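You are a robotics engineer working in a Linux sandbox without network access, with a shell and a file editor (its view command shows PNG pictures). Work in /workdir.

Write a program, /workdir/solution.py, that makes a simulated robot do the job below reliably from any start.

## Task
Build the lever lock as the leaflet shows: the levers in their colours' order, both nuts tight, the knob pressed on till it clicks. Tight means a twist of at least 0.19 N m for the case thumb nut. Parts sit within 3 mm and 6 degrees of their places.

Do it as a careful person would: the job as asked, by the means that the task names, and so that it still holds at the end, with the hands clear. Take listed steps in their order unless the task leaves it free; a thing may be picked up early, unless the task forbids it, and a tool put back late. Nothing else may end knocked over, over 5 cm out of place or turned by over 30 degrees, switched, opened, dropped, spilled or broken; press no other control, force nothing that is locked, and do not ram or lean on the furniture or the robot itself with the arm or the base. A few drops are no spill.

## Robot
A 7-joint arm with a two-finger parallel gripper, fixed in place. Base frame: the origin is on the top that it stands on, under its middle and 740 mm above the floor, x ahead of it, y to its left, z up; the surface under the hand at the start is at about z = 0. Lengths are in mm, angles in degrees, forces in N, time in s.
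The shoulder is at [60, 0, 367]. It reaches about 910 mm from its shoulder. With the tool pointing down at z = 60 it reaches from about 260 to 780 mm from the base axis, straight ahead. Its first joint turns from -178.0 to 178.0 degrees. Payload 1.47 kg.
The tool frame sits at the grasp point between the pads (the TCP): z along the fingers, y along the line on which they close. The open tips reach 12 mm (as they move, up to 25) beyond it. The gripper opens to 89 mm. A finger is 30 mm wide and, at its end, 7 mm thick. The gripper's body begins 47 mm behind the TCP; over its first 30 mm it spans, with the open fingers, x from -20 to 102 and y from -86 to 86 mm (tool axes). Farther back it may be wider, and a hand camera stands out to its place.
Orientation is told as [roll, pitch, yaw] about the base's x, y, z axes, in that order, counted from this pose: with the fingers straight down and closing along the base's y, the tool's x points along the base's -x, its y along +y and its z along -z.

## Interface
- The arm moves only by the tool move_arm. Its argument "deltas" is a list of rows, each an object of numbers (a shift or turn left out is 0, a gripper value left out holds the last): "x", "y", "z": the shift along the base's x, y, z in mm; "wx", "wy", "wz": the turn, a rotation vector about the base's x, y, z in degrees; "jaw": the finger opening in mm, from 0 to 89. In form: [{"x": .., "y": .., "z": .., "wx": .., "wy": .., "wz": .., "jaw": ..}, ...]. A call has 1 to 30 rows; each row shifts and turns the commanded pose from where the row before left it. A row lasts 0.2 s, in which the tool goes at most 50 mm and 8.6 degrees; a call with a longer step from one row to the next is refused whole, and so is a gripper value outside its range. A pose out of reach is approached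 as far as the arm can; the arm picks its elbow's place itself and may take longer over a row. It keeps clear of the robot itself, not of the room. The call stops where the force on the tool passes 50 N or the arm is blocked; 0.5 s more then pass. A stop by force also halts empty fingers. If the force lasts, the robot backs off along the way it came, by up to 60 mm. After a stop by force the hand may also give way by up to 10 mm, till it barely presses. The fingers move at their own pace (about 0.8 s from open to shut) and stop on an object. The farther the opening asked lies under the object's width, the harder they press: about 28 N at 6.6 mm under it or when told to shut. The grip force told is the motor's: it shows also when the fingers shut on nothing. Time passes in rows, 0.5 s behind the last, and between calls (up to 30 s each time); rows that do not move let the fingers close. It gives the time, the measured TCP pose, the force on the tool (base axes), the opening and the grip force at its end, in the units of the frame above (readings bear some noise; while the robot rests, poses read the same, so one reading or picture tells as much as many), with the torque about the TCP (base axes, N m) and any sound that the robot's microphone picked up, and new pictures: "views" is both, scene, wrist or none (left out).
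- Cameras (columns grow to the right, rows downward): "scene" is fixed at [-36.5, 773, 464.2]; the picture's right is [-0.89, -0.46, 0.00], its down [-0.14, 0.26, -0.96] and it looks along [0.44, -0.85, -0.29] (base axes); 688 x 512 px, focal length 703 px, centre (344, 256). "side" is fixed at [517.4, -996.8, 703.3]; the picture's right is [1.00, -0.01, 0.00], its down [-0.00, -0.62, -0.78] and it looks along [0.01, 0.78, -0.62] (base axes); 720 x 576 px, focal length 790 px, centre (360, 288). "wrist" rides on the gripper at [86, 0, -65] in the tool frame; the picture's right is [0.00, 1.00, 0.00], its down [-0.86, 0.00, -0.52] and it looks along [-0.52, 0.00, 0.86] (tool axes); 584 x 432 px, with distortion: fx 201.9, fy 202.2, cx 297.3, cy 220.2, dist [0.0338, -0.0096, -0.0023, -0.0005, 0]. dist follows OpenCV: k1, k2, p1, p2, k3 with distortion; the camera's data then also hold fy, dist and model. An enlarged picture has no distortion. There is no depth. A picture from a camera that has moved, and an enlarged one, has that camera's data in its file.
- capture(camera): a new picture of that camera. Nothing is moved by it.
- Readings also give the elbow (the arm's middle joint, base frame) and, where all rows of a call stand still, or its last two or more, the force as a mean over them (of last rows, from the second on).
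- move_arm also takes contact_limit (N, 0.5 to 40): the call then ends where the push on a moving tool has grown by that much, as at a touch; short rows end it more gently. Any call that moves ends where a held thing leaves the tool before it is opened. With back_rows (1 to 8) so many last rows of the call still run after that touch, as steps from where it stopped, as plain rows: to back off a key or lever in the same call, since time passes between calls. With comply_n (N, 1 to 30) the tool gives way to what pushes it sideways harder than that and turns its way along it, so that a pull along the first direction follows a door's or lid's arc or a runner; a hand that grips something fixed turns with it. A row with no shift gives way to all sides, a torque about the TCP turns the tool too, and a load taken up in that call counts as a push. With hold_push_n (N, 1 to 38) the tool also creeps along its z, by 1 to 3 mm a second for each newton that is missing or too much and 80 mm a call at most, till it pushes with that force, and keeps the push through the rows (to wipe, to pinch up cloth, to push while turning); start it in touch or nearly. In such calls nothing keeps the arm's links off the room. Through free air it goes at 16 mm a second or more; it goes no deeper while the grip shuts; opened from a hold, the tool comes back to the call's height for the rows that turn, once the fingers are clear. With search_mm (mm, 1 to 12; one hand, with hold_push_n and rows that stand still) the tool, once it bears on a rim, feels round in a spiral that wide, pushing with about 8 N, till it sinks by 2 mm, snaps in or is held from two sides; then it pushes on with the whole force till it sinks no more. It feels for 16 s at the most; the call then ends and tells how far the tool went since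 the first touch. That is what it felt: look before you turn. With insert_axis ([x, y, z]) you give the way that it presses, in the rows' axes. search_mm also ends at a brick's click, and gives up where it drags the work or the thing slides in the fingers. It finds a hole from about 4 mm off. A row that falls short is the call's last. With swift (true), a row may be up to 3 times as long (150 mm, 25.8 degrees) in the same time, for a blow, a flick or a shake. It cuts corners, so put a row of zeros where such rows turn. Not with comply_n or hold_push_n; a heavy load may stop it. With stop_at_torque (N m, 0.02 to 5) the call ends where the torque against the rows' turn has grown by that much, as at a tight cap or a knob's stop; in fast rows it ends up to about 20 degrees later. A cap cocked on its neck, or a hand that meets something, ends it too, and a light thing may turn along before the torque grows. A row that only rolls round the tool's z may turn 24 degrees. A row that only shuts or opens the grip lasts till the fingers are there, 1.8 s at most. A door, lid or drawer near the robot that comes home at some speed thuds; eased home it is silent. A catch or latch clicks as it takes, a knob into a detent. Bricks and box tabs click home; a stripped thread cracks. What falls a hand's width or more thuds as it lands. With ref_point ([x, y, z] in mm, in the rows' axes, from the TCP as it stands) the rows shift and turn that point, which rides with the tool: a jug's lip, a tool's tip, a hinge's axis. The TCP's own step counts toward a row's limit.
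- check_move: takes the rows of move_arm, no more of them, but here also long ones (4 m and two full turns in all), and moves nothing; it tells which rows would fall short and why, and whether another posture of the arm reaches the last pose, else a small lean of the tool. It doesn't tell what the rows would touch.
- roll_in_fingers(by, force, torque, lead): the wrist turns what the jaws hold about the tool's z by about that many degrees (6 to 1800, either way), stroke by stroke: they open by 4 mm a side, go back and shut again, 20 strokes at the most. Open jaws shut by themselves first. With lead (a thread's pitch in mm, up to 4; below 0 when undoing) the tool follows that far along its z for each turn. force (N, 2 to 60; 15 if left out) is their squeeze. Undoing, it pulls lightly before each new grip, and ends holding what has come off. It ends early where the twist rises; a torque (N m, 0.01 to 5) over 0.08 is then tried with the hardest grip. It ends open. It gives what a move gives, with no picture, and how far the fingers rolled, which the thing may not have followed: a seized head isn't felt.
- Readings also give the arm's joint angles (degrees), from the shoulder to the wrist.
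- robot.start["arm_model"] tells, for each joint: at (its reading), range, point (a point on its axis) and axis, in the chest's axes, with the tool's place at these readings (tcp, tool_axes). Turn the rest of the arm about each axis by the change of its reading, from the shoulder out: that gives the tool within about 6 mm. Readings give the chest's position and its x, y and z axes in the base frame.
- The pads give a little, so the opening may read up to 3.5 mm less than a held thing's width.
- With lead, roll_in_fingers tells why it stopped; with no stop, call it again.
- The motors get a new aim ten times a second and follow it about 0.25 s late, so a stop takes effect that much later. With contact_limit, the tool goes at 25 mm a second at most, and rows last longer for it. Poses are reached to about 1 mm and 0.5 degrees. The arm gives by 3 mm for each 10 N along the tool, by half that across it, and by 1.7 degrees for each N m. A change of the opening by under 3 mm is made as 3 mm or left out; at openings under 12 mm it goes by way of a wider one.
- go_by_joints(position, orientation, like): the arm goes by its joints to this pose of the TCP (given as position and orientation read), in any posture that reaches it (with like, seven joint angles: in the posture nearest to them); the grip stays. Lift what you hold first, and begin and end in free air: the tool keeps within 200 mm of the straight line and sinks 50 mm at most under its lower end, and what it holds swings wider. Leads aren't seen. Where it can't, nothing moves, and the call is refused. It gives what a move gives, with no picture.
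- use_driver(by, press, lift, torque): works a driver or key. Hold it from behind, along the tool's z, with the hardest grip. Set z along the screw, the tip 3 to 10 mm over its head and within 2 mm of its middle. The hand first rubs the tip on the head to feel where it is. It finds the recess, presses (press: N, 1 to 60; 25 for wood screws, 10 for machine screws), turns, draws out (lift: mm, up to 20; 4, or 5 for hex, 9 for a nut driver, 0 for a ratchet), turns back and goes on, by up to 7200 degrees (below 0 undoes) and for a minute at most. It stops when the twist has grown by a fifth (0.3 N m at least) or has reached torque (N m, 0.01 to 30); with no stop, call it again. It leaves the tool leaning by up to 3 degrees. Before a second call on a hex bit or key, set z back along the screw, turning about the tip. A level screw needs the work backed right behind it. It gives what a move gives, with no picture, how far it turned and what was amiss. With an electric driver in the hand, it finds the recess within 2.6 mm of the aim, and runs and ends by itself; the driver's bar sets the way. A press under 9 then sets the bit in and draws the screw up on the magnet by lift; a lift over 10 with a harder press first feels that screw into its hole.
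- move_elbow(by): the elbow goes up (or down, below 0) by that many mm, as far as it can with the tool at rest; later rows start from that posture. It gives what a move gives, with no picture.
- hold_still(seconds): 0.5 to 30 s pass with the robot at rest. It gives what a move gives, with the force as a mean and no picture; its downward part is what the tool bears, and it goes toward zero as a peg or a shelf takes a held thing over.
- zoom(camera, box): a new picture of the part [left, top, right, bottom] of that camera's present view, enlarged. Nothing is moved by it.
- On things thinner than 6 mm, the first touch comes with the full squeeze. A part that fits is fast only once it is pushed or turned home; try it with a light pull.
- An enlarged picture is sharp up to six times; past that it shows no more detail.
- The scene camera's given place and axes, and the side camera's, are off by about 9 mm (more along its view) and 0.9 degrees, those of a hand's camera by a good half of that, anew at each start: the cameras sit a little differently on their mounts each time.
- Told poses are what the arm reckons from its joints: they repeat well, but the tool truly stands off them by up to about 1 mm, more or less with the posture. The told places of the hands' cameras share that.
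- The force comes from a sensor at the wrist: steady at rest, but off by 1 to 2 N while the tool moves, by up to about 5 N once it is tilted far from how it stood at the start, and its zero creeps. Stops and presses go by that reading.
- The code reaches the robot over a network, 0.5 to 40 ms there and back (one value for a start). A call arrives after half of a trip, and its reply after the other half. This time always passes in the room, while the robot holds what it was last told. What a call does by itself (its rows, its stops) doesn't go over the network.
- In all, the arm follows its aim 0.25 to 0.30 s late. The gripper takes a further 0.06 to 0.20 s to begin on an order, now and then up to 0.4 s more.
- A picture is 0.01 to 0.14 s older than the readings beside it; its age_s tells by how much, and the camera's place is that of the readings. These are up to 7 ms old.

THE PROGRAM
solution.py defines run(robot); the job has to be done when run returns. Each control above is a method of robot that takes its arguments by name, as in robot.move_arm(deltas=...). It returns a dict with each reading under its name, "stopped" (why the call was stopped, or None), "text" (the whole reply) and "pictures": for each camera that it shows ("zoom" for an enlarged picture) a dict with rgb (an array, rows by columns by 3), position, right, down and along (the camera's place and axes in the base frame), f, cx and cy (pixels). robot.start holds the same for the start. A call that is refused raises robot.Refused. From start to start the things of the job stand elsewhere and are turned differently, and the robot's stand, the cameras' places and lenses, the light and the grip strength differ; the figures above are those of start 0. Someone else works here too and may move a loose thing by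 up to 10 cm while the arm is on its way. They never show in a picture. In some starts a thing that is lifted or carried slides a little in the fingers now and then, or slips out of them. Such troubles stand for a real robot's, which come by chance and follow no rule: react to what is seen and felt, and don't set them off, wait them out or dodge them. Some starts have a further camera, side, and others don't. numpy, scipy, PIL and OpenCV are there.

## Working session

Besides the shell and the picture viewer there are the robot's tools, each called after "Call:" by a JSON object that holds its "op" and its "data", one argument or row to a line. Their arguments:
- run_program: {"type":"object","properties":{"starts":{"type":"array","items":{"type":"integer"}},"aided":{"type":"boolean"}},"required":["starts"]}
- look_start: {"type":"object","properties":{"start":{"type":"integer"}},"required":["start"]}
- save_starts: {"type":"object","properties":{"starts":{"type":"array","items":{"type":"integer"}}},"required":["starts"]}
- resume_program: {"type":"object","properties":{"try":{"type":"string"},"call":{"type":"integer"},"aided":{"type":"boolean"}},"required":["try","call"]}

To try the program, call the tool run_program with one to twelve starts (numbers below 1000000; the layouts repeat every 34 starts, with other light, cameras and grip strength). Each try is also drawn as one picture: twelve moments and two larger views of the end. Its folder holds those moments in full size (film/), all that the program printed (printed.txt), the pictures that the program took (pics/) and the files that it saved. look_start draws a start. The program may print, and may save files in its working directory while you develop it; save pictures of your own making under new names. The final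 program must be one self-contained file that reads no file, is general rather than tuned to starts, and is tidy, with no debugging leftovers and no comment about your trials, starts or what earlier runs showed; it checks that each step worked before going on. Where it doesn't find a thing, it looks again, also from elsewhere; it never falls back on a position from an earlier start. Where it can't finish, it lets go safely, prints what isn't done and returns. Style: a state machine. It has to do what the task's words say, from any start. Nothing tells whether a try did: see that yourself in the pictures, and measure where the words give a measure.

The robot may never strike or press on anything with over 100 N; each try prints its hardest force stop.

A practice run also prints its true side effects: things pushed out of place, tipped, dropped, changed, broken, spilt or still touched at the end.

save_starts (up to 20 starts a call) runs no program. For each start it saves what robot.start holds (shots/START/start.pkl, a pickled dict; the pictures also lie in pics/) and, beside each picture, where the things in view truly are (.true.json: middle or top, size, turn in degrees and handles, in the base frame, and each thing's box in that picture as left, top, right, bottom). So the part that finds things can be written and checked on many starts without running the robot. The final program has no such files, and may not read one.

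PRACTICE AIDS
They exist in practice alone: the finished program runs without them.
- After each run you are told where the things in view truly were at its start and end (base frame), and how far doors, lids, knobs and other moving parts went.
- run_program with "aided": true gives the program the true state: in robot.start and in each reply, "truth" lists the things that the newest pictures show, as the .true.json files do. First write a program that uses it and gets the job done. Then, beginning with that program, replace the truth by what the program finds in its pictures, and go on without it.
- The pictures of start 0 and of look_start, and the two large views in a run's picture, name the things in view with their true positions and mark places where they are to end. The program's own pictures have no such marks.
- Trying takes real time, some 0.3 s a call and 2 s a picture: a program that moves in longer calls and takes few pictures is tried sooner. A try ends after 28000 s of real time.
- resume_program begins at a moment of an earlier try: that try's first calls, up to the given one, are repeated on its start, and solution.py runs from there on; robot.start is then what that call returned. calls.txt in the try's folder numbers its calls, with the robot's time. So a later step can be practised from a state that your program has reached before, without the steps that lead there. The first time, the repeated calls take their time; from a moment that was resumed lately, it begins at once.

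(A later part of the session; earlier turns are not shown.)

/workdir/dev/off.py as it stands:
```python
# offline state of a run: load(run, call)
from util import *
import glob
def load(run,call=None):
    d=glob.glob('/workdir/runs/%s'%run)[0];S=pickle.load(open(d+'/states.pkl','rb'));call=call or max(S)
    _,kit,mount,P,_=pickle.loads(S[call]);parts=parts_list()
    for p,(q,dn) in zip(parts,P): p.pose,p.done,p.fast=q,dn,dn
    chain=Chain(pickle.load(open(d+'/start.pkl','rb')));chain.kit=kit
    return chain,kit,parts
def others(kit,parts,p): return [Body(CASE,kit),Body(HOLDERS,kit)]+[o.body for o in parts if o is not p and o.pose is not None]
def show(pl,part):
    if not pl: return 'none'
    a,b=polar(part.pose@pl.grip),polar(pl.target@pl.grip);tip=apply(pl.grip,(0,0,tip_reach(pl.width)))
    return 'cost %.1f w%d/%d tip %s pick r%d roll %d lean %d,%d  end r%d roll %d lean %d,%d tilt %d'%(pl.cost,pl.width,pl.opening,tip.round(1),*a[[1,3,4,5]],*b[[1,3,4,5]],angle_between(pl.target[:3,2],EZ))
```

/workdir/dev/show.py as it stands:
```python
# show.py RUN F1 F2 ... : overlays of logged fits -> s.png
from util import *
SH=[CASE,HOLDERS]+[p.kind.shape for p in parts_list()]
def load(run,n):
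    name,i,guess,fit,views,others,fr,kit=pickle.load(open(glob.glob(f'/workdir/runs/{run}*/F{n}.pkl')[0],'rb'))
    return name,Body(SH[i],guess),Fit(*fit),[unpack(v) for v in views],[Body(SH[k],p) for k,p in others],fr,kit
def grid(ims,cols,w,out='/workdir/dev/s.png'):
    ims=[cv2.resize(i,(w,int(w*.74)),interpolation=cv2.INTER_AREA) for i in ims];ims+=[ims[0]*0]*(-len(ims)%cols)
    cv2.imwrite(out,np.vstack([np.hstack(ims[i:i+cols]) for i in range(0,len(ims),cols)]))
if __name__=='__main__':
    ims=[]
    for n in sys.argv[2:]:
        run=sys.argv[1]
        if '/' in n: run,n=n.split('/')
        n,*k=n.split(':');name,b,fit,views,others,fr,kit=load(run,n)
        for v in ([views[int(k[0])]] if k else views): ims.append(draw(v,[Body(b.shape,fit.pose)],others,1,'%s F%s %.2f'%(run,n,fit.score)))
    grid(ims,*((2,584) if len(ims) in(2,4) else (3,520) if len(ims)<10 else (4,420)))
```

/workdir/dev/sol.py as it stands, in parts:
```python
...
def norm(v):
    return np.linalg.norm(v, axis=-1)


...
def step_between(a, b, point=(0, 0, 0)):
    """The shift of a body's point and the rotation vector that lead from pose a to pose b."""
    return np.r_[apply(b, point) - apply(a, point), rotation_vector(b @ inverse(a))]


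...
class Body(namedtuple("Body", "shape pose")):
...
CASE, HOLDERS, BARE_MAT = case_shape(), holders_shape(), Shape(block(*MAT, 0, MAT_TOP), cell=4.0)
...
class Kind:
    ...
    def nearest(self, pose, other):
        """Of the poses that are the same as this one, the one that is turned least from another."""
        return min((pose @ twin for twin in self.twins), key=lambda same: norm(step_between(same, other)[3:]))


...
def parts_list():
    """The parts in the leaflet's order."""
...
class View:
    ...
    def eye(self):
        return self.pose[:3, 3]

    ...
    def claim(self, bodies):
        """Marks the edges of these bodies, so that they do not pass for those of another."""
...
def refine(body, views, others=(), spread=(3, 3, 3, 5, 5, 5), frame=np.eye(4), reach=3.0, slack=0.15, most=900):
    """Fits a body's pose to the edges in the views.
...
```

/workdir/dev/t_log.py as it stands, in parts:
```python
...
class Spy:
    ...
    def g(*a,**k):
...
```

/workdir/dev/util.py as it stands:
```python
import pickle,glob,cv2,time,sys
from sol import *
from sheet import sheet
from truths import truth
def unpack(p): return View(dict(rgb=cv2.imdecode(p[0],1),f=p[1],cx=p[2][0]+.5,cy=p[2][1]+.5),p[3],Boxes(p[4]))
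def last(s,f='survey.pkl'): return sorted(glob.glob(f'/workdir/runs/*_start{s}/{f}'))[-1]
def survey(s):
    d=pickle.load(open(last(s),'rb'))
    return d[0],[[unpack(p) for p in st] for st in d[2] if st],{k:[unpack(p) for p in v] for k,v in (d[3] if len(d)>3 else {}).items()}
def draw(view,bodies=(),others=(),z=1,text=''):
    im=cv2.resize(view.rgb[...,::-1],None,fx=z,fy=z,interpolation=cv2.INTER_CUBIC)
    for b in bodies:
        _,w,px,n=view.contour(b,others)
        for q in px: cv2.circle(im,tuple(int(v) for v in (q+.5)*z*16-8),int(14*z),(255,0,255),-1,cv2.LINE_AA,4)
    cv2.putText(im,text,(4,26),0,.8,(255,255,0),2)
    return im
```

View /workdir/dev/s.png

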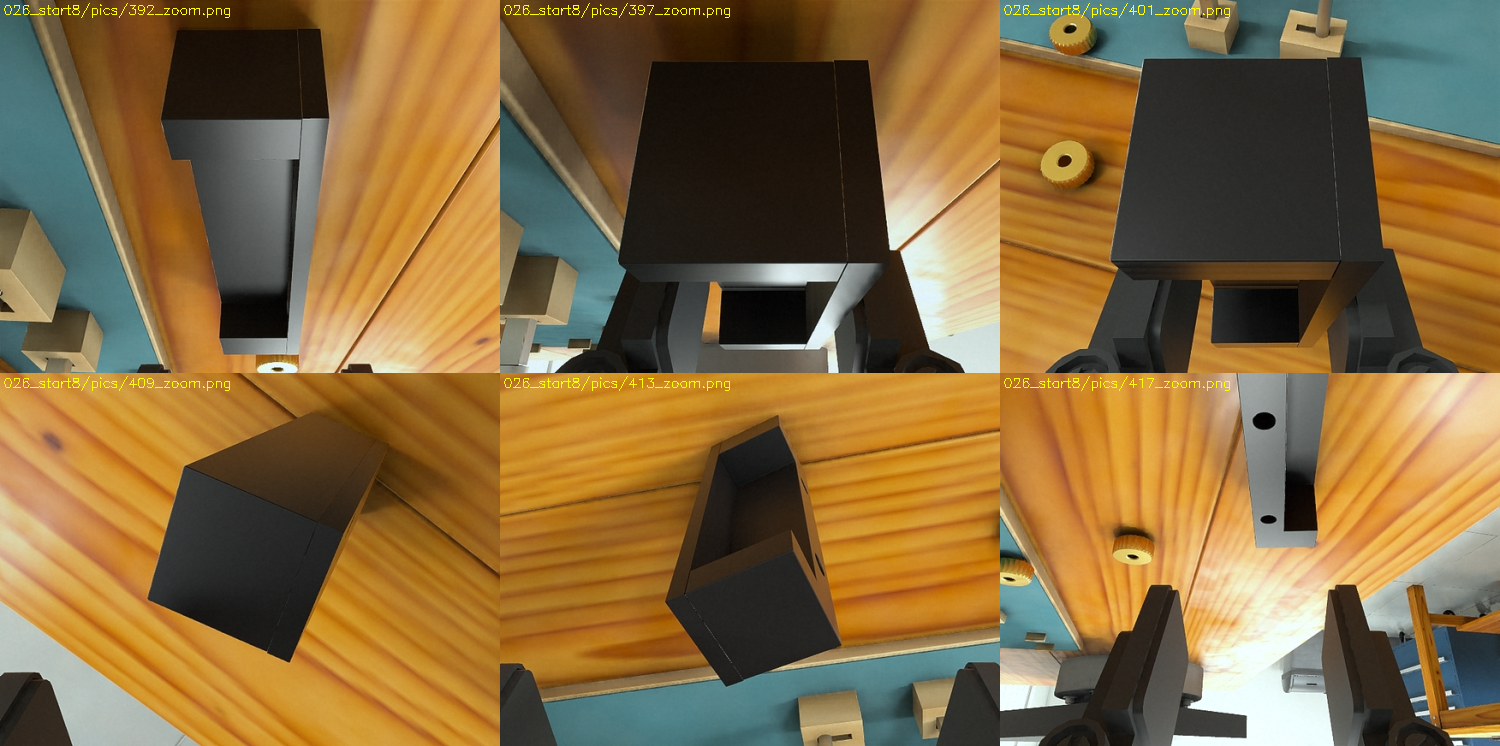

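```bash
cd /workdir && python3 dev/show.py 026_start8 8:0 8:1 20:0 20:1; cat src/g_find.py | sed -n 1,256p
```

```text
# ----------------------------------------------------------------------------------------- finding things

BINS = 8                    # edge directions told apart in the coarse search
SURE, LIKELY = 0.5, 0.4     # the scores from which a part counts as seen: from afar, and from close by
FAINT = 0.25                # the score under which a fit means nothing
SHAKES = np.kron(np.diag([4, 4, 5, 14, 14, 20]), [[1], [-1]])      # steps that may lead out of a poor fit
ANY_WAY_UP = tuple(unit([up for up in lattice(*[(-1, 0, 1)] * 3) if up.any()]))


class Relief:
    """The evidence for level edges at any height over a patch of the table, fused from several viewpoints."""
    CELL, LAYER, BORDER = 1.5, 3.0, 70

    def __init__(self, stations, low, high, frame):
        self.frame, self.low = frame, np.array(low, float) - self.BORDER * self.CELL
        self.size = ((np.array(high) - low) / self.CELL).astype(int) + 2 * self.BORDER
        self.grounds = [self.ground(views) for views in stations]
        self.layers = {}

    def ground(self, views):
        """A station's edges as they fall on the table, by direction, and where it saw the table."""
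        half = self.CELL / 2
        plane = self.frame @ shift(*self.low - half / 2) @ np.diag([half, half, 1, 1])
        maps, seen = np.zeros((BINS, *self.size), np.float32), np.zeros(self.size, np.float32)
        for view in views:
            free = cv2.erode(view.spread(view.unscreened, plane, 2 * self.size), np.ones((3, 3)))
            y, x, width, height = (np.array(cv2.boundingRect(free)) + 1) // 2
            if min(width, height) < 8:
                continue
            fine = np.s_[2 * x:2 * (x + height - 1), 2 * y:2 * (y + width - 1)]
            coarse = np.s_[x:x + height - 1, y:y + width - 1]
            rgb, claimed = (view.spread(image, plane @ shift(2 * x, 2 * y), free[fine].shape)
                            for image in (cv2.GaussianBlur(view.rgb, (0, 0), 0.6), view.claimed))
            gy, gx = slopes_of(rgb, 0.5)
            new = free[fine] * (1 - claimed)
            xx, xy, yy = (np.einsum("ijk,ijk->ij", a, b) * new for a, b in ((gx, gx), (gx, gy), (gy, gy)))
            for number, angle in enumerate(np.arange(BINS) * np.pi / BINS):
                c, s = float(np.cos(angle)), float(np.sin(angle))
                across = np.abs(c * c * xx + 2 * c * s * xy + s * s * yy)
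                strength = np.maximum(np.sqrt(across) - 1.2 * np.sqrt(np.abs(xx + yy - across)) - 1, 0)
                strength = cv2.dilate(strength / (strength + 10), np.ones((3, 3)))
                strength = cv2.GaussianBlur(strength, (0, 0), 1.2)[::2, ::2]
                maps[number][coarse] = np.maximum(maps[number][coarse], strength)
            seen[coarse] = np.maximum(seen[coarse], free[fine][::2, ::2])
        maps = [m - 0.7 * cv2.blur(m, (9, 9)) for m in maps]
        return undo(self.frame, views[0].eye), [np.uint8(100 * m + 100.5) for m in maps + [seen]]

    def layer(self, number):
        if number not in self.layers:
            total = np.full((BINS + 1, *self.size), -100 * len(self.grounds), np.int16)
            for eye, maps in self.grounds:
                scale = eye[2] / (eye[2] - number * self.LAYER)
                x, y = (eye[:2] - self.low) / self.CELL * (1 - scale)
                total += [cv2.warpAffine(m, np.array([[scale, 0, y], [0, scale, x]]), m.shape[::-1], borderValue=100,
                                         flags=cv2.INTER_LINEAR | cv2.WARP_INVERSE_MAP) for m in maps]
            shares = np.float32(150 / np.maximum(total[BINS], min(150, 100 * len(self.grounds))))
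            self.layers[number] = np.int8(total[:BINS] * shares)
        return self.layers[number]

    def matches(self, shape, up, levels):
        """How well a shape's outline from above matches at each spot as it rests one way up; and in which pose."""
        width, height = self.size - 2 * self.BORDER
        best, poses = np.zeros((width, height), np.int32), []
        pose = aligning(up + 1e-4 * EY, EZ) @ shift(*-shape.middle)
        pose = shift(z=-apply(pose, shape.hull)[:, 2].min()) @ pose
        points, along, weight = shape.contour(undo(pose, 2000 * EZ))
        weight = evened(weight, along @ pose[:3, :3].T)
        chosen = np.searchsorted(np.cumsum(weight), (np.arange(64) + 0.5) / 64 * weight.sum())
        points, along = apply(pose, points[chosen]), along[chosen] @ pose[:3, :3].T
        for yaw in span(0, 360, min(30, np.degrees(3.5 / norm(points[:, :2]).max())))[:-1]:
            cells = np.int32(np.round(apply(turn(z=yaw), points)[:, :2] / self.CELL)) + self.BORDER
            bins = np.int32(np.round((heading(along.T) + yaw + 90) / 180 * BINS)) % BINS
            for level in levels:
                layers = np.int32(np.round((points[:, 2] + level) / self.LAYER))
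                score = np.zeros((width, height), np.int16)
                for (x, y), number, direction in zip(np.clip(cells, 0, 2 * self.BORDER), layers, bins):
                    score += self.layer(number)[direction, x:x + width, y:y + height]
                np.maximum(best, (np.int32(score) << 14) + len(poses), out=best)
                poses.append(shift(z=level) @ turn(z=yaw) @ pose)
        return best, poses

    def search(self, shape, ups, levels, count, rivals=3):
        """For each of the spots where a shape matches best, its best poses with different ways up."""
        maps, poses = zip(*(self.matches(shape, up, levels) for up in ups))
        maps, radius = np.array(maps), int(max(0.4 * shape.radius, 9) / self.CELL)
        for _ in range(count):
            peak = np.unravel_index(maps.argmax(), maps.shape)[1:]
            corner = np.maximum(np.array(peak) - radius, 0)
            near = maps[:, corner[0]:peak[0] + radius + 1, corner[1]:peak[1] + radius + 1]
            found = []
            for way in np.argsort(-near.max((1, 2)))[:rivals]:
                cell = corner + np.unravel_index(near[way].argmax(), near[way].shape)
                place = self.low + (cell + self.BORDER) * self.CELL
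                found.append(self.frame @ shift(*place) @ poses[way][near[way].max() % (1 << 14)])
            near[:] = 0
            yield found


def showing(stations, body):
    """Of each station, the fewest views that show all that it saw of a body."""
    views = []
    for station in stations:
        shown = np.array([view.shows(view.project(body.hull)) for view in station])
        for _ in range(2):
            best = shown.sum(1).argmax()
            if shown[best].mean() > 0.1:
                views.append(station[best])
                shown &= ~shown[best]
    return views


def at_rest(body):
    """The pose in which a body comes to lie if it is let go on a level top."""
    up = body.pose[:3, :3] @ body.shape.settled(body.pose[2, :3])
    pose = nudged(body.pose, np.r_[0, 0, 0, rotation_vector(aligning(up, EZ))], body.middle)
    return shift(z=body.hull[:, 2].min() - apply(pose, body.shape.hull)[:, 2].min()) @ pose


def best_fit(kind, guesses, views, others, kit, slack):
    """The best fit of a part near any of the guesses or their look-alikes; it favours one that lies flat."""
    terrain = Terrain(kit, others, apply(guesses[0], kind.shape.middle), kind.shape.radius + 45, 1.5)

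    def fitted(pose, reach, spread=(3, 3, 3, 10, 10, 10)):
        fit = refine(Body(kind.shape, pose), views, others, spread, reach=reach, slack=slack, most=450)
        skin = apply(fit.pose, kind.shape.skin)
        sunk = (ground(kit, skin[:, 0], skin[:, 1], 2) - skin[:, 2]).max()
        afloat = -terrain.lifts([np.eye(4)], skin)[0, 3]
        wedged = 60 * max(map(Body(kind.shape, fit.pose).overlap, others))
        return fit._replace(score=fit.score * np.exp(-max(sunk - 1, afloat - 1, wedged - 1, 0) / (50 * slack)))

    def best(fits):
        most = max(fit.seen for fit in fits) + 1e-6
        return max(fits, key=lambda fit: fit.score * min(1.0, fit.seen / (0.6 * most)))

    fit = best([fitted(guess, 3.0) for guess in guesses])
    for step in SHAKES:
        if 0.2 < fit.score < SURE:
            fit = best([fit, fitted(nudged(fit.pose, step, apply(fit.pose, kind.shape.middle)), 5.0)])
    fit = best([fit] + [fitted(fit.pose @ like, 2.0) for like in kind.likes])
    up = min(kind.rests, key=lambda up: angle_between(up, fit.pose[2, :3]))
    if np.abs(up).max() < 1 or angle_between(up, fit.pose[2, :3]) > 8:
        return fit
    upright = rotation_vector(aligning(fit.pose[:3, :3] @ up, EZ))
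    flat = nudged(fit.pose, np.r_[0, 0, 0, upright], apply(fit.pose, kind.shape.middle))
    foot = apply(flat, kind.shape.hull)[:, 2].min() - kit[2, 3]
    level = min((0, MAT_TOP, *(home[2, 3] for home in kind.homes)), key=lambda level: abs(level - foot))
    if abs(level - foot) > 4:
        return fit
    flat = fitted(shift(z=level - foot) @ flat, 2.5, (3, 3, 0.3, 0.15, 0.15, 10))
    return flat if flat.score > fit.score - 0.04 else fit


def sight_parts(parts, stations, fixed, kit, area, rigour):
    """The fits of these parts' kinds that the views offer, the best first.

    With rigour 0 the parts are taken to lie on the table or the mat, with 1 also on other things, with 2 in any way.
    """
    sightings, sure = [], []
    views = [view for station in stations for view in station]

    def note(kind, fit):
        sightings.append((kind, fit))
        body = Body(kind.shape, fit.pose)
        if fit.score > SURE + 0.05 and not any(body.clashes(other) for other in fixed + sure):
            sure.append(body)
            for view in views:
                view.claim([body])

    def missing(kind):
        return wanted[kind] - sum(body.shape is kind.shape for body in sure)

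    for view in views:
        view.claim([Body(BARE_MAT, kit), *fixed])
    wanted = Counter(part.kind for part in parts)
    for kind in wanted:
        known = [part.pose for part in parts if part.kind is kind and part.pose is not None]
        for pose in [kit @ home for home in kind.homes] + known:
            body = Body(kind.shape, pose)
            fit = refine(body, showing(stations, body), fixed, (1, 1, 0.3, 0.2, 0.2, 3), reach=2, slack=0.3, most=450)
            note(kind, fit._replace(score=1.2 * fit.score))
    relief = Relief(stations, *area, kit)
    for kind in filter(missing, wanted):
        levels = (0, MAT_TOP, *{home[2, 3] for home in kind.homes}) + (rigour > 0) * (22, FLOOR, 42, 52, WALL_TOP + 4)
        spots = relief.search(kind.shape, kind.rests + (rigour > 1) * ANY_WAY_UP, levels, 50, 3 + rigour)
        free = ([pose for pose in poses if max(map(Body(kind.shape, pose).overlap, fixed + sure)) < 0.03 + 0.1 * rigour]
                for poses in spots)
        for number, poses in enumerate(islice(filter(None, free), 10 + 5 * rigour)):
            if missing(kind) > 0 or number < 2:
                note(kind, best_fit(kind, poses, showing(stations, Body(kind.shape, poses[0])), fixed + sure, kit, 0.3))
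    return sorted((pair for pair in sightings if pair[1].score > FAINT), key=lambda pair: -pair[1].score)


def paint_of(pose, views):
    """The shares of red, green and blue in the colour at a lever's round end."""
    spots = apply(pose, lattice(span(8, 19, 1), span(-6, 6, 1), (3,)))
    colours = [sample(view.rgb, view.project(spots)[None])[0] for view in views
               if view.shows(view.project(spots)).all() and not view.screens.hide(spots, view.eye).any()]
    colour = np.median(np.vstack(colours + [np.ones(3)]), axis=0) + 1
    return colour / colour.sum()


def colour_of(pose, views):
    paint = paint_of(pose, views)
    return min(PAINTS, key=lambda name: norm(paint - PAINTS[name]))


def sort_levers(levers, stations):
    """Deals the poses found for levers out among the levers by their colours."""
    poses = [lever.pose for lever in levers if lever.pose is not None]
    seen = np.reshape([paint_of(pose, showing(stations, Body(LEVER.shape, pose))) for pose in poses], (-1, 1, 3))
    wanted = np.reshape([PAINTS[lever.name.split()[0]] for lever in levers], (-1, 3))
    for lever in levers:
        lever.pose = None
    for found, number in zip(*linear_sum_assignment(np.square(seen - wanted).sum(2))):
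        levers[number].pose = poses[found]


def fit_in_hand(guess, view, others, tool):
    """Fits a held part: where it is expected, or else where it may have slid to between the pads."""
    fit = refine(guess, [view], others, (0.4, 0.5, 0.3, 1, 1, 2), tool, reach=1.4)
    slid = [refine(Body(guess.shape, pose), [view], others, (2, 0.5, 2, 1, 6, 3), tool, reach=3)
            for pose in (guess.pose, shift(z=-4) @ guess.pose)]
    if fit.score < LIKELY:
        swung = (tool @ turn(*by) @ inverse(tool) @ guess.pose for by in lattice((0,), range(-45, 46, 15), (-20, 0, 20)))
        slid += [refine(Body(guess.shape, pose), [view], others, (4, 2, 4, 3, 10, 10), tool, reach=5) for pose in swung]
    slid = max(slid, key=lambda other: other.score * min(1.0, other.seen / (0.6 * fit.seen + 1)))
    return slid if slid.score > fit.score + 0.06 else fit


def fit_in_seat(seated, views, others):
    """Fits a part that has been let go at its seat: there, or else held up above it."""
    fit = refine(seated, views, others, (0.6, 0.6, 0.3, 0.5, 0.5, 3), reach=1.5)
    high = [refine(Body(seated.shape, shift(z=height) @ seated.pose), views, others, (1, 1, 2, 5, 5, 4), reach=3)
            for height in (0, 3, 6, 10)]
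    high = max([fit] + [f for f in high if f.pose[2, 3] > seated.pose[2, 3] - 0.8], key=lambda fit: fit.score)
    return high if high.score > fit.score + 0.06 else fit


def calibrated(eyes, cases):
    """The camera's true mount and the kit's pose, from the case's poses as seen from the told camera poses."""
    corners = lattice((-75, 100), (-58, 58), (45,))
    seen = [undo(eye, apply(case, corners)) for eye, case in zip(eyes, cases)]
    first = shift(*cases[0][:2, 3]) @ turn(z=heading(cases[0][:3, 0]))

    def poses(x):
        return shift(*x[:3]) @ turn(*x[3:6]), first @ shift(*x[6:9]) @ turn(*x[9:])

    def misses(x):
        mount, kit = poses(x)
        rows = [(apply(eye @ mount, points) - apply(kit, corners)).ravel() / 0.5 for eye, points in zip(eyes, seen)]
        return np.r_[np.concatenate(rows), x / (8, 8, 8, 1, 1, 1, 99, 99, 0.3, 0.03, 0.03, 99)]

    result = least_squares(misses, np.zeros(12), loss="soft_l1")
    return *poses(result.x), 0.5 * np.median(np.abs(result.fun))
```

View /workdir/dev/s.png

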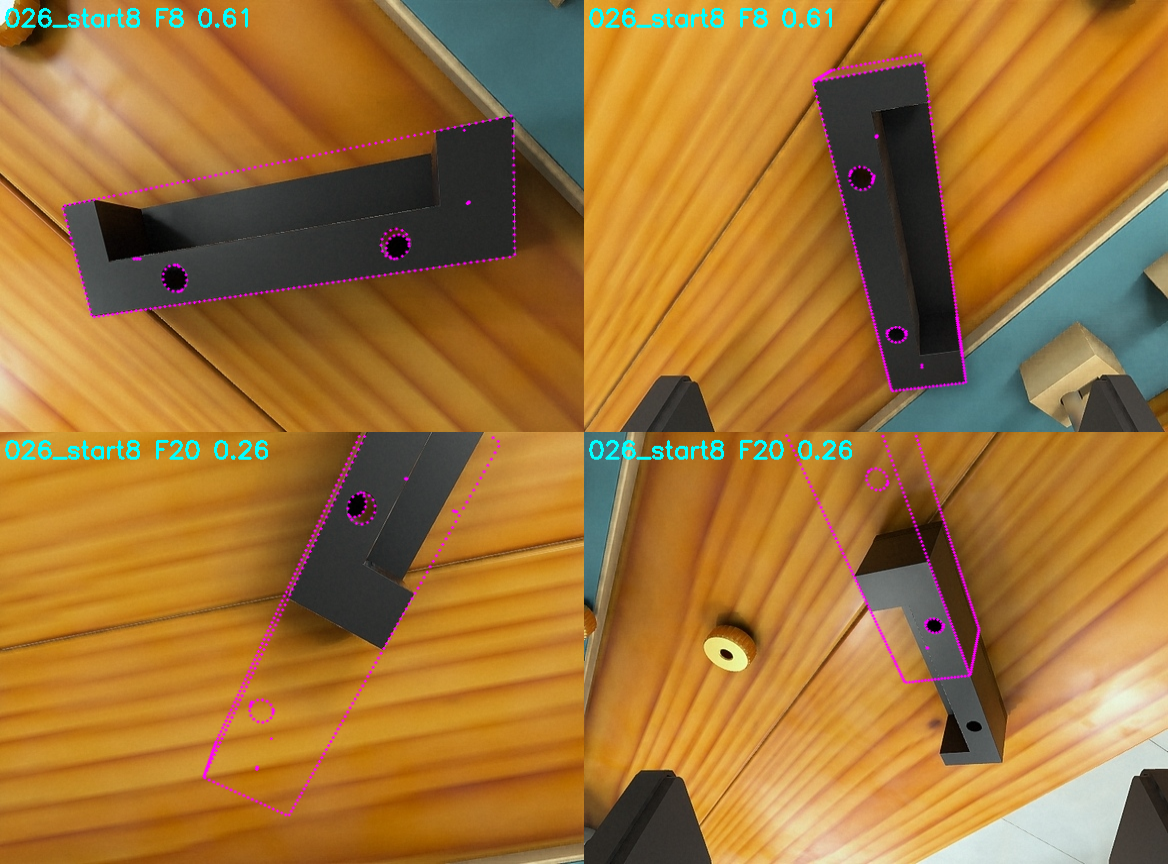

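```bash
cd /workdir && cat dev/f5.py dev/util.py; cat src/d_vision.py; ls dev/*.py | tr '\n' ' '; ls runs | tr '\n' ' '; df -h /workdir | tail -1
```

```text
# f5.py FILES... : the finder on stored surveys, against the truth
from off import *
from f1 import kind_of
import re
for f in sys.argv[1:]:
    d=pickle.load(open(f,'rb'));K=d[0];S=[[unpack(p) for p in st] for st in d[2] if st];s=int(re.search(r'start(\d+)',f)[1])%34
    parts=parts_list();t0=time.time();o=sight_parts(parts,S,[Body(CASE,K),Body(HOLDERS,K)],K,((-320,-340),(450,165)),0);out=[]
    for k in dict.fromkeys(p.kind for p in parts):
        T=[t for t in truth(s) if kind_of(t['name']) is k];F=[(f.score,Body(k.shape,f.pose).middle) for kk,f in o if kk is k]
        good=[max([sc for sc,m in F if norm(m-t['centre'])<9]+[0]) for t in T];bad=max([sc for sc,m in F if min(norm(m-t['centre']) for t in T)>=9]+[0])
        if min(good)<.5 or bad>.3: out.append('%s %.2f/%.2f'%([p.name for p in parts if p.kind is k][0][:6],min(good),bad))
    print(s,len(S),'%.0fs'%(time.time()-t0),*out,flush=True)
import pickle,glob,cv2,time,sys
from sol import *
from sheet import sheet
from truths import truth
def unpack(p): return View(dict(rgb=cv2.imdecode(p[0],1),f=p[1],cx=p[2][0]+.5,cy=p[2][1]+.5),p[3],Boxes(p[4]))
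def last(s,f='survey.pkl'): return sorted(glob.glob(f'/workdir/runs/*_start{s}/{f}'))[-1]
def survey(s):
    d=pickle.load(open(last(s),'rb'))
    return d[0],[[unpack(p) for p in st] for st in d[2] if st],{k:[unpack(p) for p in v] for k,v in (d[3] if len(d)>3 else {}).items()}
def draw(view,bodies=(),others=(),z=1,text=''):
    im=cv2.resize(view.rgb[...,::-1],None,fx=z,fy=z,interpolation=cv2.INTER_CUBIC)
    for b in bodies:
        _,w,px,n=view.contour(b,others)
        for q in px: cv2.circle(im,tuple(int(v) for v in (q+.5)*z*16-8),int(14*z),(255,0,255),-1,cv2.LINE_AA,4)
    cv2.putText(im,text,(4,26),0,.8,(255,255,0),2)
    return im


# ------------------------------------------------------------------------------------------------ vision

Fit = namedtuple("Fit", "pose score seen")     # score: how much of the model's edges the pictures bear out


def camera_pose(picture):
    axes = np.c_[picture["right"], picture["down"], picture["along"]]
    return rigid(Rotation.from_matrix(axes).as_matrix(), picture["position"])


def sample(image, pixels, fill=0):
    pixels = np.float32(pixels)
    return cv2.remap(image, pixels[..., 0], pixels[..., 1], cv2.INTER_LINEAR, borderValue=(fill,) * 4)


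def slopes_of(image, blur):
    image = cv2.GaussianBlur(np.float32(image), (0, 0), blur)
    return cv2.Sobel(image, -1, 1, 0, scale=1 / 8), cv2.Sobel(image, -1, 0, 1, scale=1 / 8)


def evened(weight, directions):
    """Weights under which the many points of a long straight edge count for less."""
    angle = np.arctan2(directions[:, 1], directions[:, 0])
    return weight / (np.cos(angle[:, None] - np.arange(12) * np.pi / 12) ** 16
                     @ np.bincount(np.int32(np.round(angle * 12 / np.pi)) % 12, weight, 12) + 0.1 * weight.sum()) ** 0.7


class View:
    """A picture without distortion, its camera's pose, and the boxes that stood in the way."""

    def __init__(self, picture, pose, screens=None):
        self.rgb, self.pose, self.screens = picture["rgb"], pose, screens
        self.f, self.centre = picture["f"], np.array([picture["cx"], picture["cy"]]) - 0.5
        self.size = np.array(self.rgb.shape[1::-1])
        self.claimed = np.zeros(self.rgb.shape[:2], np.uint8)      # where known bodies account for the edges

    @property
    def eye(self):
        return self.pose[:3, 3]

    def project(self, points):
        p = undo(self.pose, points)
        return p[..., :2] / np.maximum(p[..., 2:], 1.0) * self.f + self.centre

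    def shows(self, pixels, margin=2):
        return ((pixels > margin) & (pixels < self.size - 1 - margin)).all(-1)

    def scale(self, point):
        """Pixels per mm at a point."""
        return self.f / max(undo(self.pose, point)[2], 1.0)

    def spread(self, image, plane, size):
        """An image of this view as it falls on a plane, on a grid of whole x and y."""
        lens = np.array([[self.f, 0, self.centre[0]], [0, self.f, self.centre[1]], [0, 0, 1]])
        return cv2.warpPerspective(image, lens @ (inverse(self.pose) @ plane)[:3, [1, 0, 3]], tuple(size[::-1]),
                                   flags=cv2.INTER_LINEAR | cv2.WARP_INVERSE_MAP)

    @lru_cache(8)
    def slopes(self):
        return slopes_of(self.rgb, 0.8)

    @cached_property
    def unscreened(self):
        """A mask of the pixels that the fingers leave free."""
        mask = np.ones(self.rgb.shape[:2], np.uint8)
        for corners in self.screens.corners():
            cv2.fillConvexPoly(mask, cv2.convexHull(np.int32(np.clip(self.project(corners), -9999, 9999))), 0)
        return cv2.erode(mask, np.ones((5, 5)), borderValue=0)

    def contour(self, body, others=(), most=None):
        """The visible edge points of a body, with their weights, their pixels and the edges' normals there."""
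        points, along, weight = body.shape.contour(undo(body.pose, self.eye), most)
        points = apply(body.pose, points)
        pixels = self.project(points)
        keep = self.shows(pixels)
        for other in (*others, self.screens):
            if other is not None and keep.any():
                keep[keep] = ~other.hide(points[keep], self.eye)
        points, pixels = points[keep], pixels[keep]
        along = self.project(points + 0.1 * along[keep] @ body.pose[:3, :3].T) - pixels
        return points, weight[keep], pixels, unit(along) @ [[0, 1], [-1, 0]]

    def claim(self, bodies):
        """Marks the edges of these bodies, so that they do not pass for those of another."""
        for body in bodies:
            points, _, pixels, _ = self.contour(body)
            if len(points):
                marks = np.zeros_like(self.claimed)
                marks[tuple(np.int32(pixels + 0.5).T[::-1])] = 1
                size = 2 * round(max(1.0 * self.scale(points.mean(0)), 2)) + 1
                self.claimed |= cv2.dilate(marks, cv2.getStructuringElement(cv2.MORPH_ELLIPSE, (size, size)))

    def edges_across(self, pixels, normals, reach, count=4):
        """The offsets and strengths (0 to 1) of the best edges on a line across each point."""
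        offsets = np.arange(-reach - 1, reach + 2)
        line = pixels[:, None] + offsets[:, None] * normals[:, None]
        gx, gy = (sample(slope, line) for slope in self.slopes())
        nx, ny = normals[:, 0, None, None], normals[:, 1, None, None]
        across, along = norm(gx * nx + gy * ny), norm(gy * nx - gx * ny)
        left, mid, right = across[:, :-2], across[:, 1:-1], across[:, 2:]
        strongest = cv2.dilate(across, np.ones((1, 7)))[:, 1:-1]
        peak = (mid > left) & (mid >= right) & (mid > 0.5 * strongest)
        strength = np.maximum(mid - 1.5 * along[:, 1:-1] - 0.8, 0) * peak
        offset = offsets[1:-1] + 0.5 * (right - left) / np.maximum(2 * mid - left - right, 1e-6) * peak
        best = np.argsort(-strength, 1)[:, :count]
        strength = np.take_along_axis(strength, best, 1)
        return np.take_along_axis(offset, best, 1), strength / (strength + 5)

    def motion(self, points, normals):
        """How far each edge point moves across its edge, in pixels, as it shifts by 1 mm along x, y and z."""
        p = undo(self.pose, points)
        local = np.c_[normals, -np.sum(normals * p[:, :2], 1) / p[:, 2]] * (self.f / p[:, 2:])
        return local @ self.pose[:3, :3].T


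def refine(body, views, others=(), spread=(3, 3, 3, 5, 5, 5), frame=np.eye(4), reach=3.0, slack=0.15, most=900):
    """Fits a body's pose to the edges in the views.

    spread is how far the pose may be off, along and about the axes of frame; reach is how far from the
    model an edge is sought, and slack how far the views may disagree, both in mm.
    """
    shape, pose = body
    axes = np.kron(np.eye(2), frame[:3, :3])
    prior = axes @ np.diag(1 / np.square(spread)) @ axes.T
    score = seen = 0.0
    rounds = np.geomspace(reach, min(reach, 4 * slack), 4 if reach > 1.5 else 2)
    for wide, narrow in zip(rounds, np.r_[rounds[1:], 2 * slack]):
        pivot = apply(pose, shape.middle)
        rows = []
        for view in views:
            points, weight, pixels, normals = view.contour(Body(shape, pose), others, most)
            if len(points) < 8:
                continue
            motion = view.motion(points, normals)
            scale = norm(motion)[:, None]
            offset, strength = view.edges_across(pixels, normals, int(np.clip(wide * np.median(scale), 3, 45)))
            slope = np.c_[motion, np.radians(np.cross(points - pivot, motion))] / scale
            even = evened(weight, normals)
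            rows.append(np.c_[slope, offset / scale, strength, weight, np.maximum(slack, 0.7 / scale),
                              even * weight.sum() / even.sum(), view.claimed[tuple(np.int32(pixels + 0.5).T[::-1])]])
        if not rows:
            return Fit(pose, 0.0, 0.0)
        slope, offset, strength, weight, blur, even, claimed = np.split(np.vstack(rows), (6, 10, 14, 15, 16, 17), 1)
        weight = weight[:, 0]
        back = step_between(pose, body.pose, shape.middle)
        step = np.zeros(6)
        for width in np.geomspace(wide / 2, narrow / 2, 6):
            width = np.maximum(width, blur)
            belief = strength * np.exp(-0.5 * np.square((offset - (slope @ step)[:, None]) / width))
            share = belief / (belief.sum(1, keepdims=True) + 0.15)
            worth = weight * min(0.3, 40 * len(rows) / weight.sum()) / np.square(width[:, 0])
            step = np.linalg.solve(slope.T @ (slope * (worth * share.sum(1))[:, None]) + prior,
                                   slope.T @ (worth * (share * offset).sum(1)) + prior @ back)
        pose = nudged(pose, step, pivot)
        match = strength * np.exp(-0.5 * np.square((offset - (slope @ step)[:, None]) / (1.5 * blur)))
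        match = np.where(claimed, np.minimum(match, 0.3), match)
        score, seen = match.max(1) @ even[:, 0] / weight.sum(), weight.sum()
    return Fit(pose, score, seen)
dev/a_.py dev/ba.py dev/base0.py dev/build.py dev/e1.py dev/e2.py dev/e3.py dev/e4.py dev/ed.py dev/f1.py dev/f2.py dev/f3.py dev/f4.py dev/f5.py dev/fd2.py dev/fd3.py dev/fitdims.py dev/m1.py dev/m2.py dev/meas.py dev/off.py dev/p1.py dev/p2.py dev/p3.py dev/p4.py dev/shapes_p.py dev/sheet.py dev/show.py dev/sol.py dev/t2.py dev/t3.py dev/t4.py dev/t_exp.py dev/t_log.py dev/t_nut.py dev/t_shelf.py dev/t_stop.py dev/t_survey.py dev/tags.py dev/truths.py dev/util.py 002_start1 004_start0 005_start17 006_start17 007_start22 008_start22 009_start0 010_start10 010_start13 010_start14 010_start21 010_start22 010_start24 010_start25 010_start28 011_start0 012_start0 012_start1 012_start7 012_start9 013_start6 014_start1 015_start1 016_start7 017_start7 018_start7 019_start7 020_start7 021_start10 021_start13 021_start14 021_start2 021_start22 021_start28 021_start6 021_start8 022_start10 022_start13 022_start14 022_start19 022_start21 022_start22 022_start27 022_start28 022_start6 022_start8 023_start8 024_start10 024_start13 024_start14 024_start19 024_start21 024_start22 024_start27 024_start28 024_start6 024_start8 025_start10 025_start14 025_start19 025_start22 025_start27 025_start28 025_start6 025_start8 026_start8 /dev/vda        252G  4.7G   77G   6% /
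```

```bash
cd /workdir && cat > dev/f6.py <<'E'
# f6.py GLOB : margins of look-alikes in stored close-ups, by score*seen**p
from off import *
parts=parts_list();shapes=[CASE,HOLDERS]+[p.kind.shape for p in parts]
for f in sorted(sum([glob.glob('../runs/%s/F*.pkl'%g) for g in sys.argv[1:]],[])):
    name,si,guess,o,views,oth,fr,kit=pickle.load(open(f,'rb'));kind=parts[si-2].kind
    if name!='best_fit' or not kind.likes or o[1]<.4: continue
    V=[unpack(v) for v in views];O=[Body(shapes[i],p) for i,p in oth]
    for v in V: v.claim([Body(BARE_MAT,kit),*O])
    F=[refine(Body(kind.shape,o[0]@l),V,O,(3,3,3,10,10,10),reach=2,slack=.2,most=450) for l in (np.eye(4),)+kind.likes]
    far=[g for g in F[1:] if norm(step_between(kind.nearest(g.pose,o[0]),o[0])[3:])>12]
    if far: print(f[8:-4],parts[si-2].name,'up',o[0][2,:3].round(1),'%.2f'%F[0].score,*['%.2f'%(max(g.score*g.seen**p for g in far)/(F[0].score*F[0].seen**p)) for p in (0,.3,.5)],flush=True)
E
cd dev; (python3 f6.py '026*' '025_start1*' '024*' > /tmp/a.txt & python3 f6.py '025_start2*' '025_start6' '022*' '021*' > /tmp/b.txt; wait); cat /tmp/a.txt /tmp/b.txt | awk '$NF>0.9 || $(NF-2)>0.9' | cut -c1-100 | head -90; cat /tmp/a.txt /tmp/b.txt | wc -l
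```

```text
024_start13/F113 spindle up [0. 0. 1.] 0.61 1.01 1.02 1.02
024_start14/F0 spindle up [-0.  0.  1.] 0.52 0.98 0.97 0.97
024_start14/F4 curtain up [-0.8 -0.6 -0. ] 0.58 0.97 0.93 0.91
024_start14/F44 curtain up [-0.8 -0.6 -0. ] 0.55 0.96 0.90 0.88
025_start10/F71 spindle up [0. 0. 1.] 0.60 0.95 0.96 0.96
025_start14/F0 spindle up [-0.  0.  1.] 0.53 0.97 0.97 0.97
025_start14/F42 curtain up [-0.8 -0.6 -0. ] 0.56 0.95 0.86 0.82
025_start14/F77 spindle up [-0.  0.  1.] 0.56 0.99 0.97 0.97
025_start19/F45 keep up [-1. -0.  0.] 0.59 0.91 0.79 0.73
025_start19/F74 spindle up [-0. -0.  1.] 0.58 0.97 0.96 0.96
026_start8/F8 keep up [ 0. -0.  1.] 0.60 0.99 1.07 1.14
021_start10/F66 first nut up [-0.  0. -1.] 0.59 0.92 0.81 0.75
021_start10/F69 first nut up [ 0.  0. -1.] 0.56 0.93 0.81 0.74
021_start10/F72 first nut up [-0. -0. -1.] 0.61 0.96 0.85 0.78
021_start14/F43 curtain up [-0.2 -1.  -0.1] 0.20 1.05 0.98 0.93
021_start14/F44 curtain up [ 0.1  1.  -0. ] 0.26 0.93 0.96 0.99
021_start14/F45 curtain up [ 0.1 -1.   0. ] 0.18 0.92 0.91 0.93
021_start14/F46 curtain up [ 0.2  1.  -0. ] 0.27 1.05 1.13 1.20
021_start14/F47 curtain up [-0.8 -0.6 -0. ] 0.25 0.93 0.95 1.02
021_start14/F48 curtain up [-0.8  0.5  0. ] 0.24 0.94 0.97 1.00
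021_start14/F49 curtain up [-0.8  0.6  0. ] 0.26 0.98 0.88 0.86
021_start2/F76 spindle up [-0.  0.  1.] 0.60 1.01 0.99 0.99
021_start22/F6 spindle up [-0.  0.  1.] 0.52 0.96 0.96 0.95
021_start28/F46 spindle up [-0.  0.  1.] 0.59 0.93 0.93 0.92
021_start8/F2 spindle up [ 0. -0.  1.] 0.61 1.01 1.00 0.99
025_start22/F2 spindle up [0. 0. 1.] 0.56 1.03 1.01 1.00
025_start22/F21 spindle up [-0. -0.  1.] 0.56 0.97 0.98 0.98
025_start22/F62 keep up [-1. -0.  0.] 0.59 0.97 0.83 0.75
025_start22/F65 keep up [-1. -0. -0.] 0.54 0.96 0.87 0.81
025_start22/F68 keep up [1. 0. 0.] 0.57 0.99 1.15 1.27
025_start22/F70 keep up [ 1.  0. -0.] 0.55 0.94 1.05 1.15
025_start22/F72 keep up [ 1. -0. -0.] 0.56 0.94 1.09 1.21
025_start22/F75 keep up [-1.  0. -0.] 0.51 1.01 0.86 0.77
025_start22/F78 keep up [-1. -0.  0.] 0.56 0.93 0.81 0.73
025_start22/F84 keep up [-1.  0.  0.] 0.51 1.02 0.87 0.78
025_start22/F90 keep up [-1.  0. -0.] 0.54 1.00 0.85 0.76
025_start27/F80 spindle up [-0.  0.  1.] 0.57 1.00 1.00 1.00
025_start28/F57 first nut up [ 0. -0. -1.] 0.56 0.93 0.82 0.76
025_start28/F73 spindle up [0. 0. 1.] 0.61 0.99 0.99 0.99
025_start28/F74 spindle up [-0.  0.  1.] 0.51 0.97 0.97 0.98
025_start6/F81 spindle up [-0. -0.  1.] 0.63 0.98 0.98 0.99
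154
```

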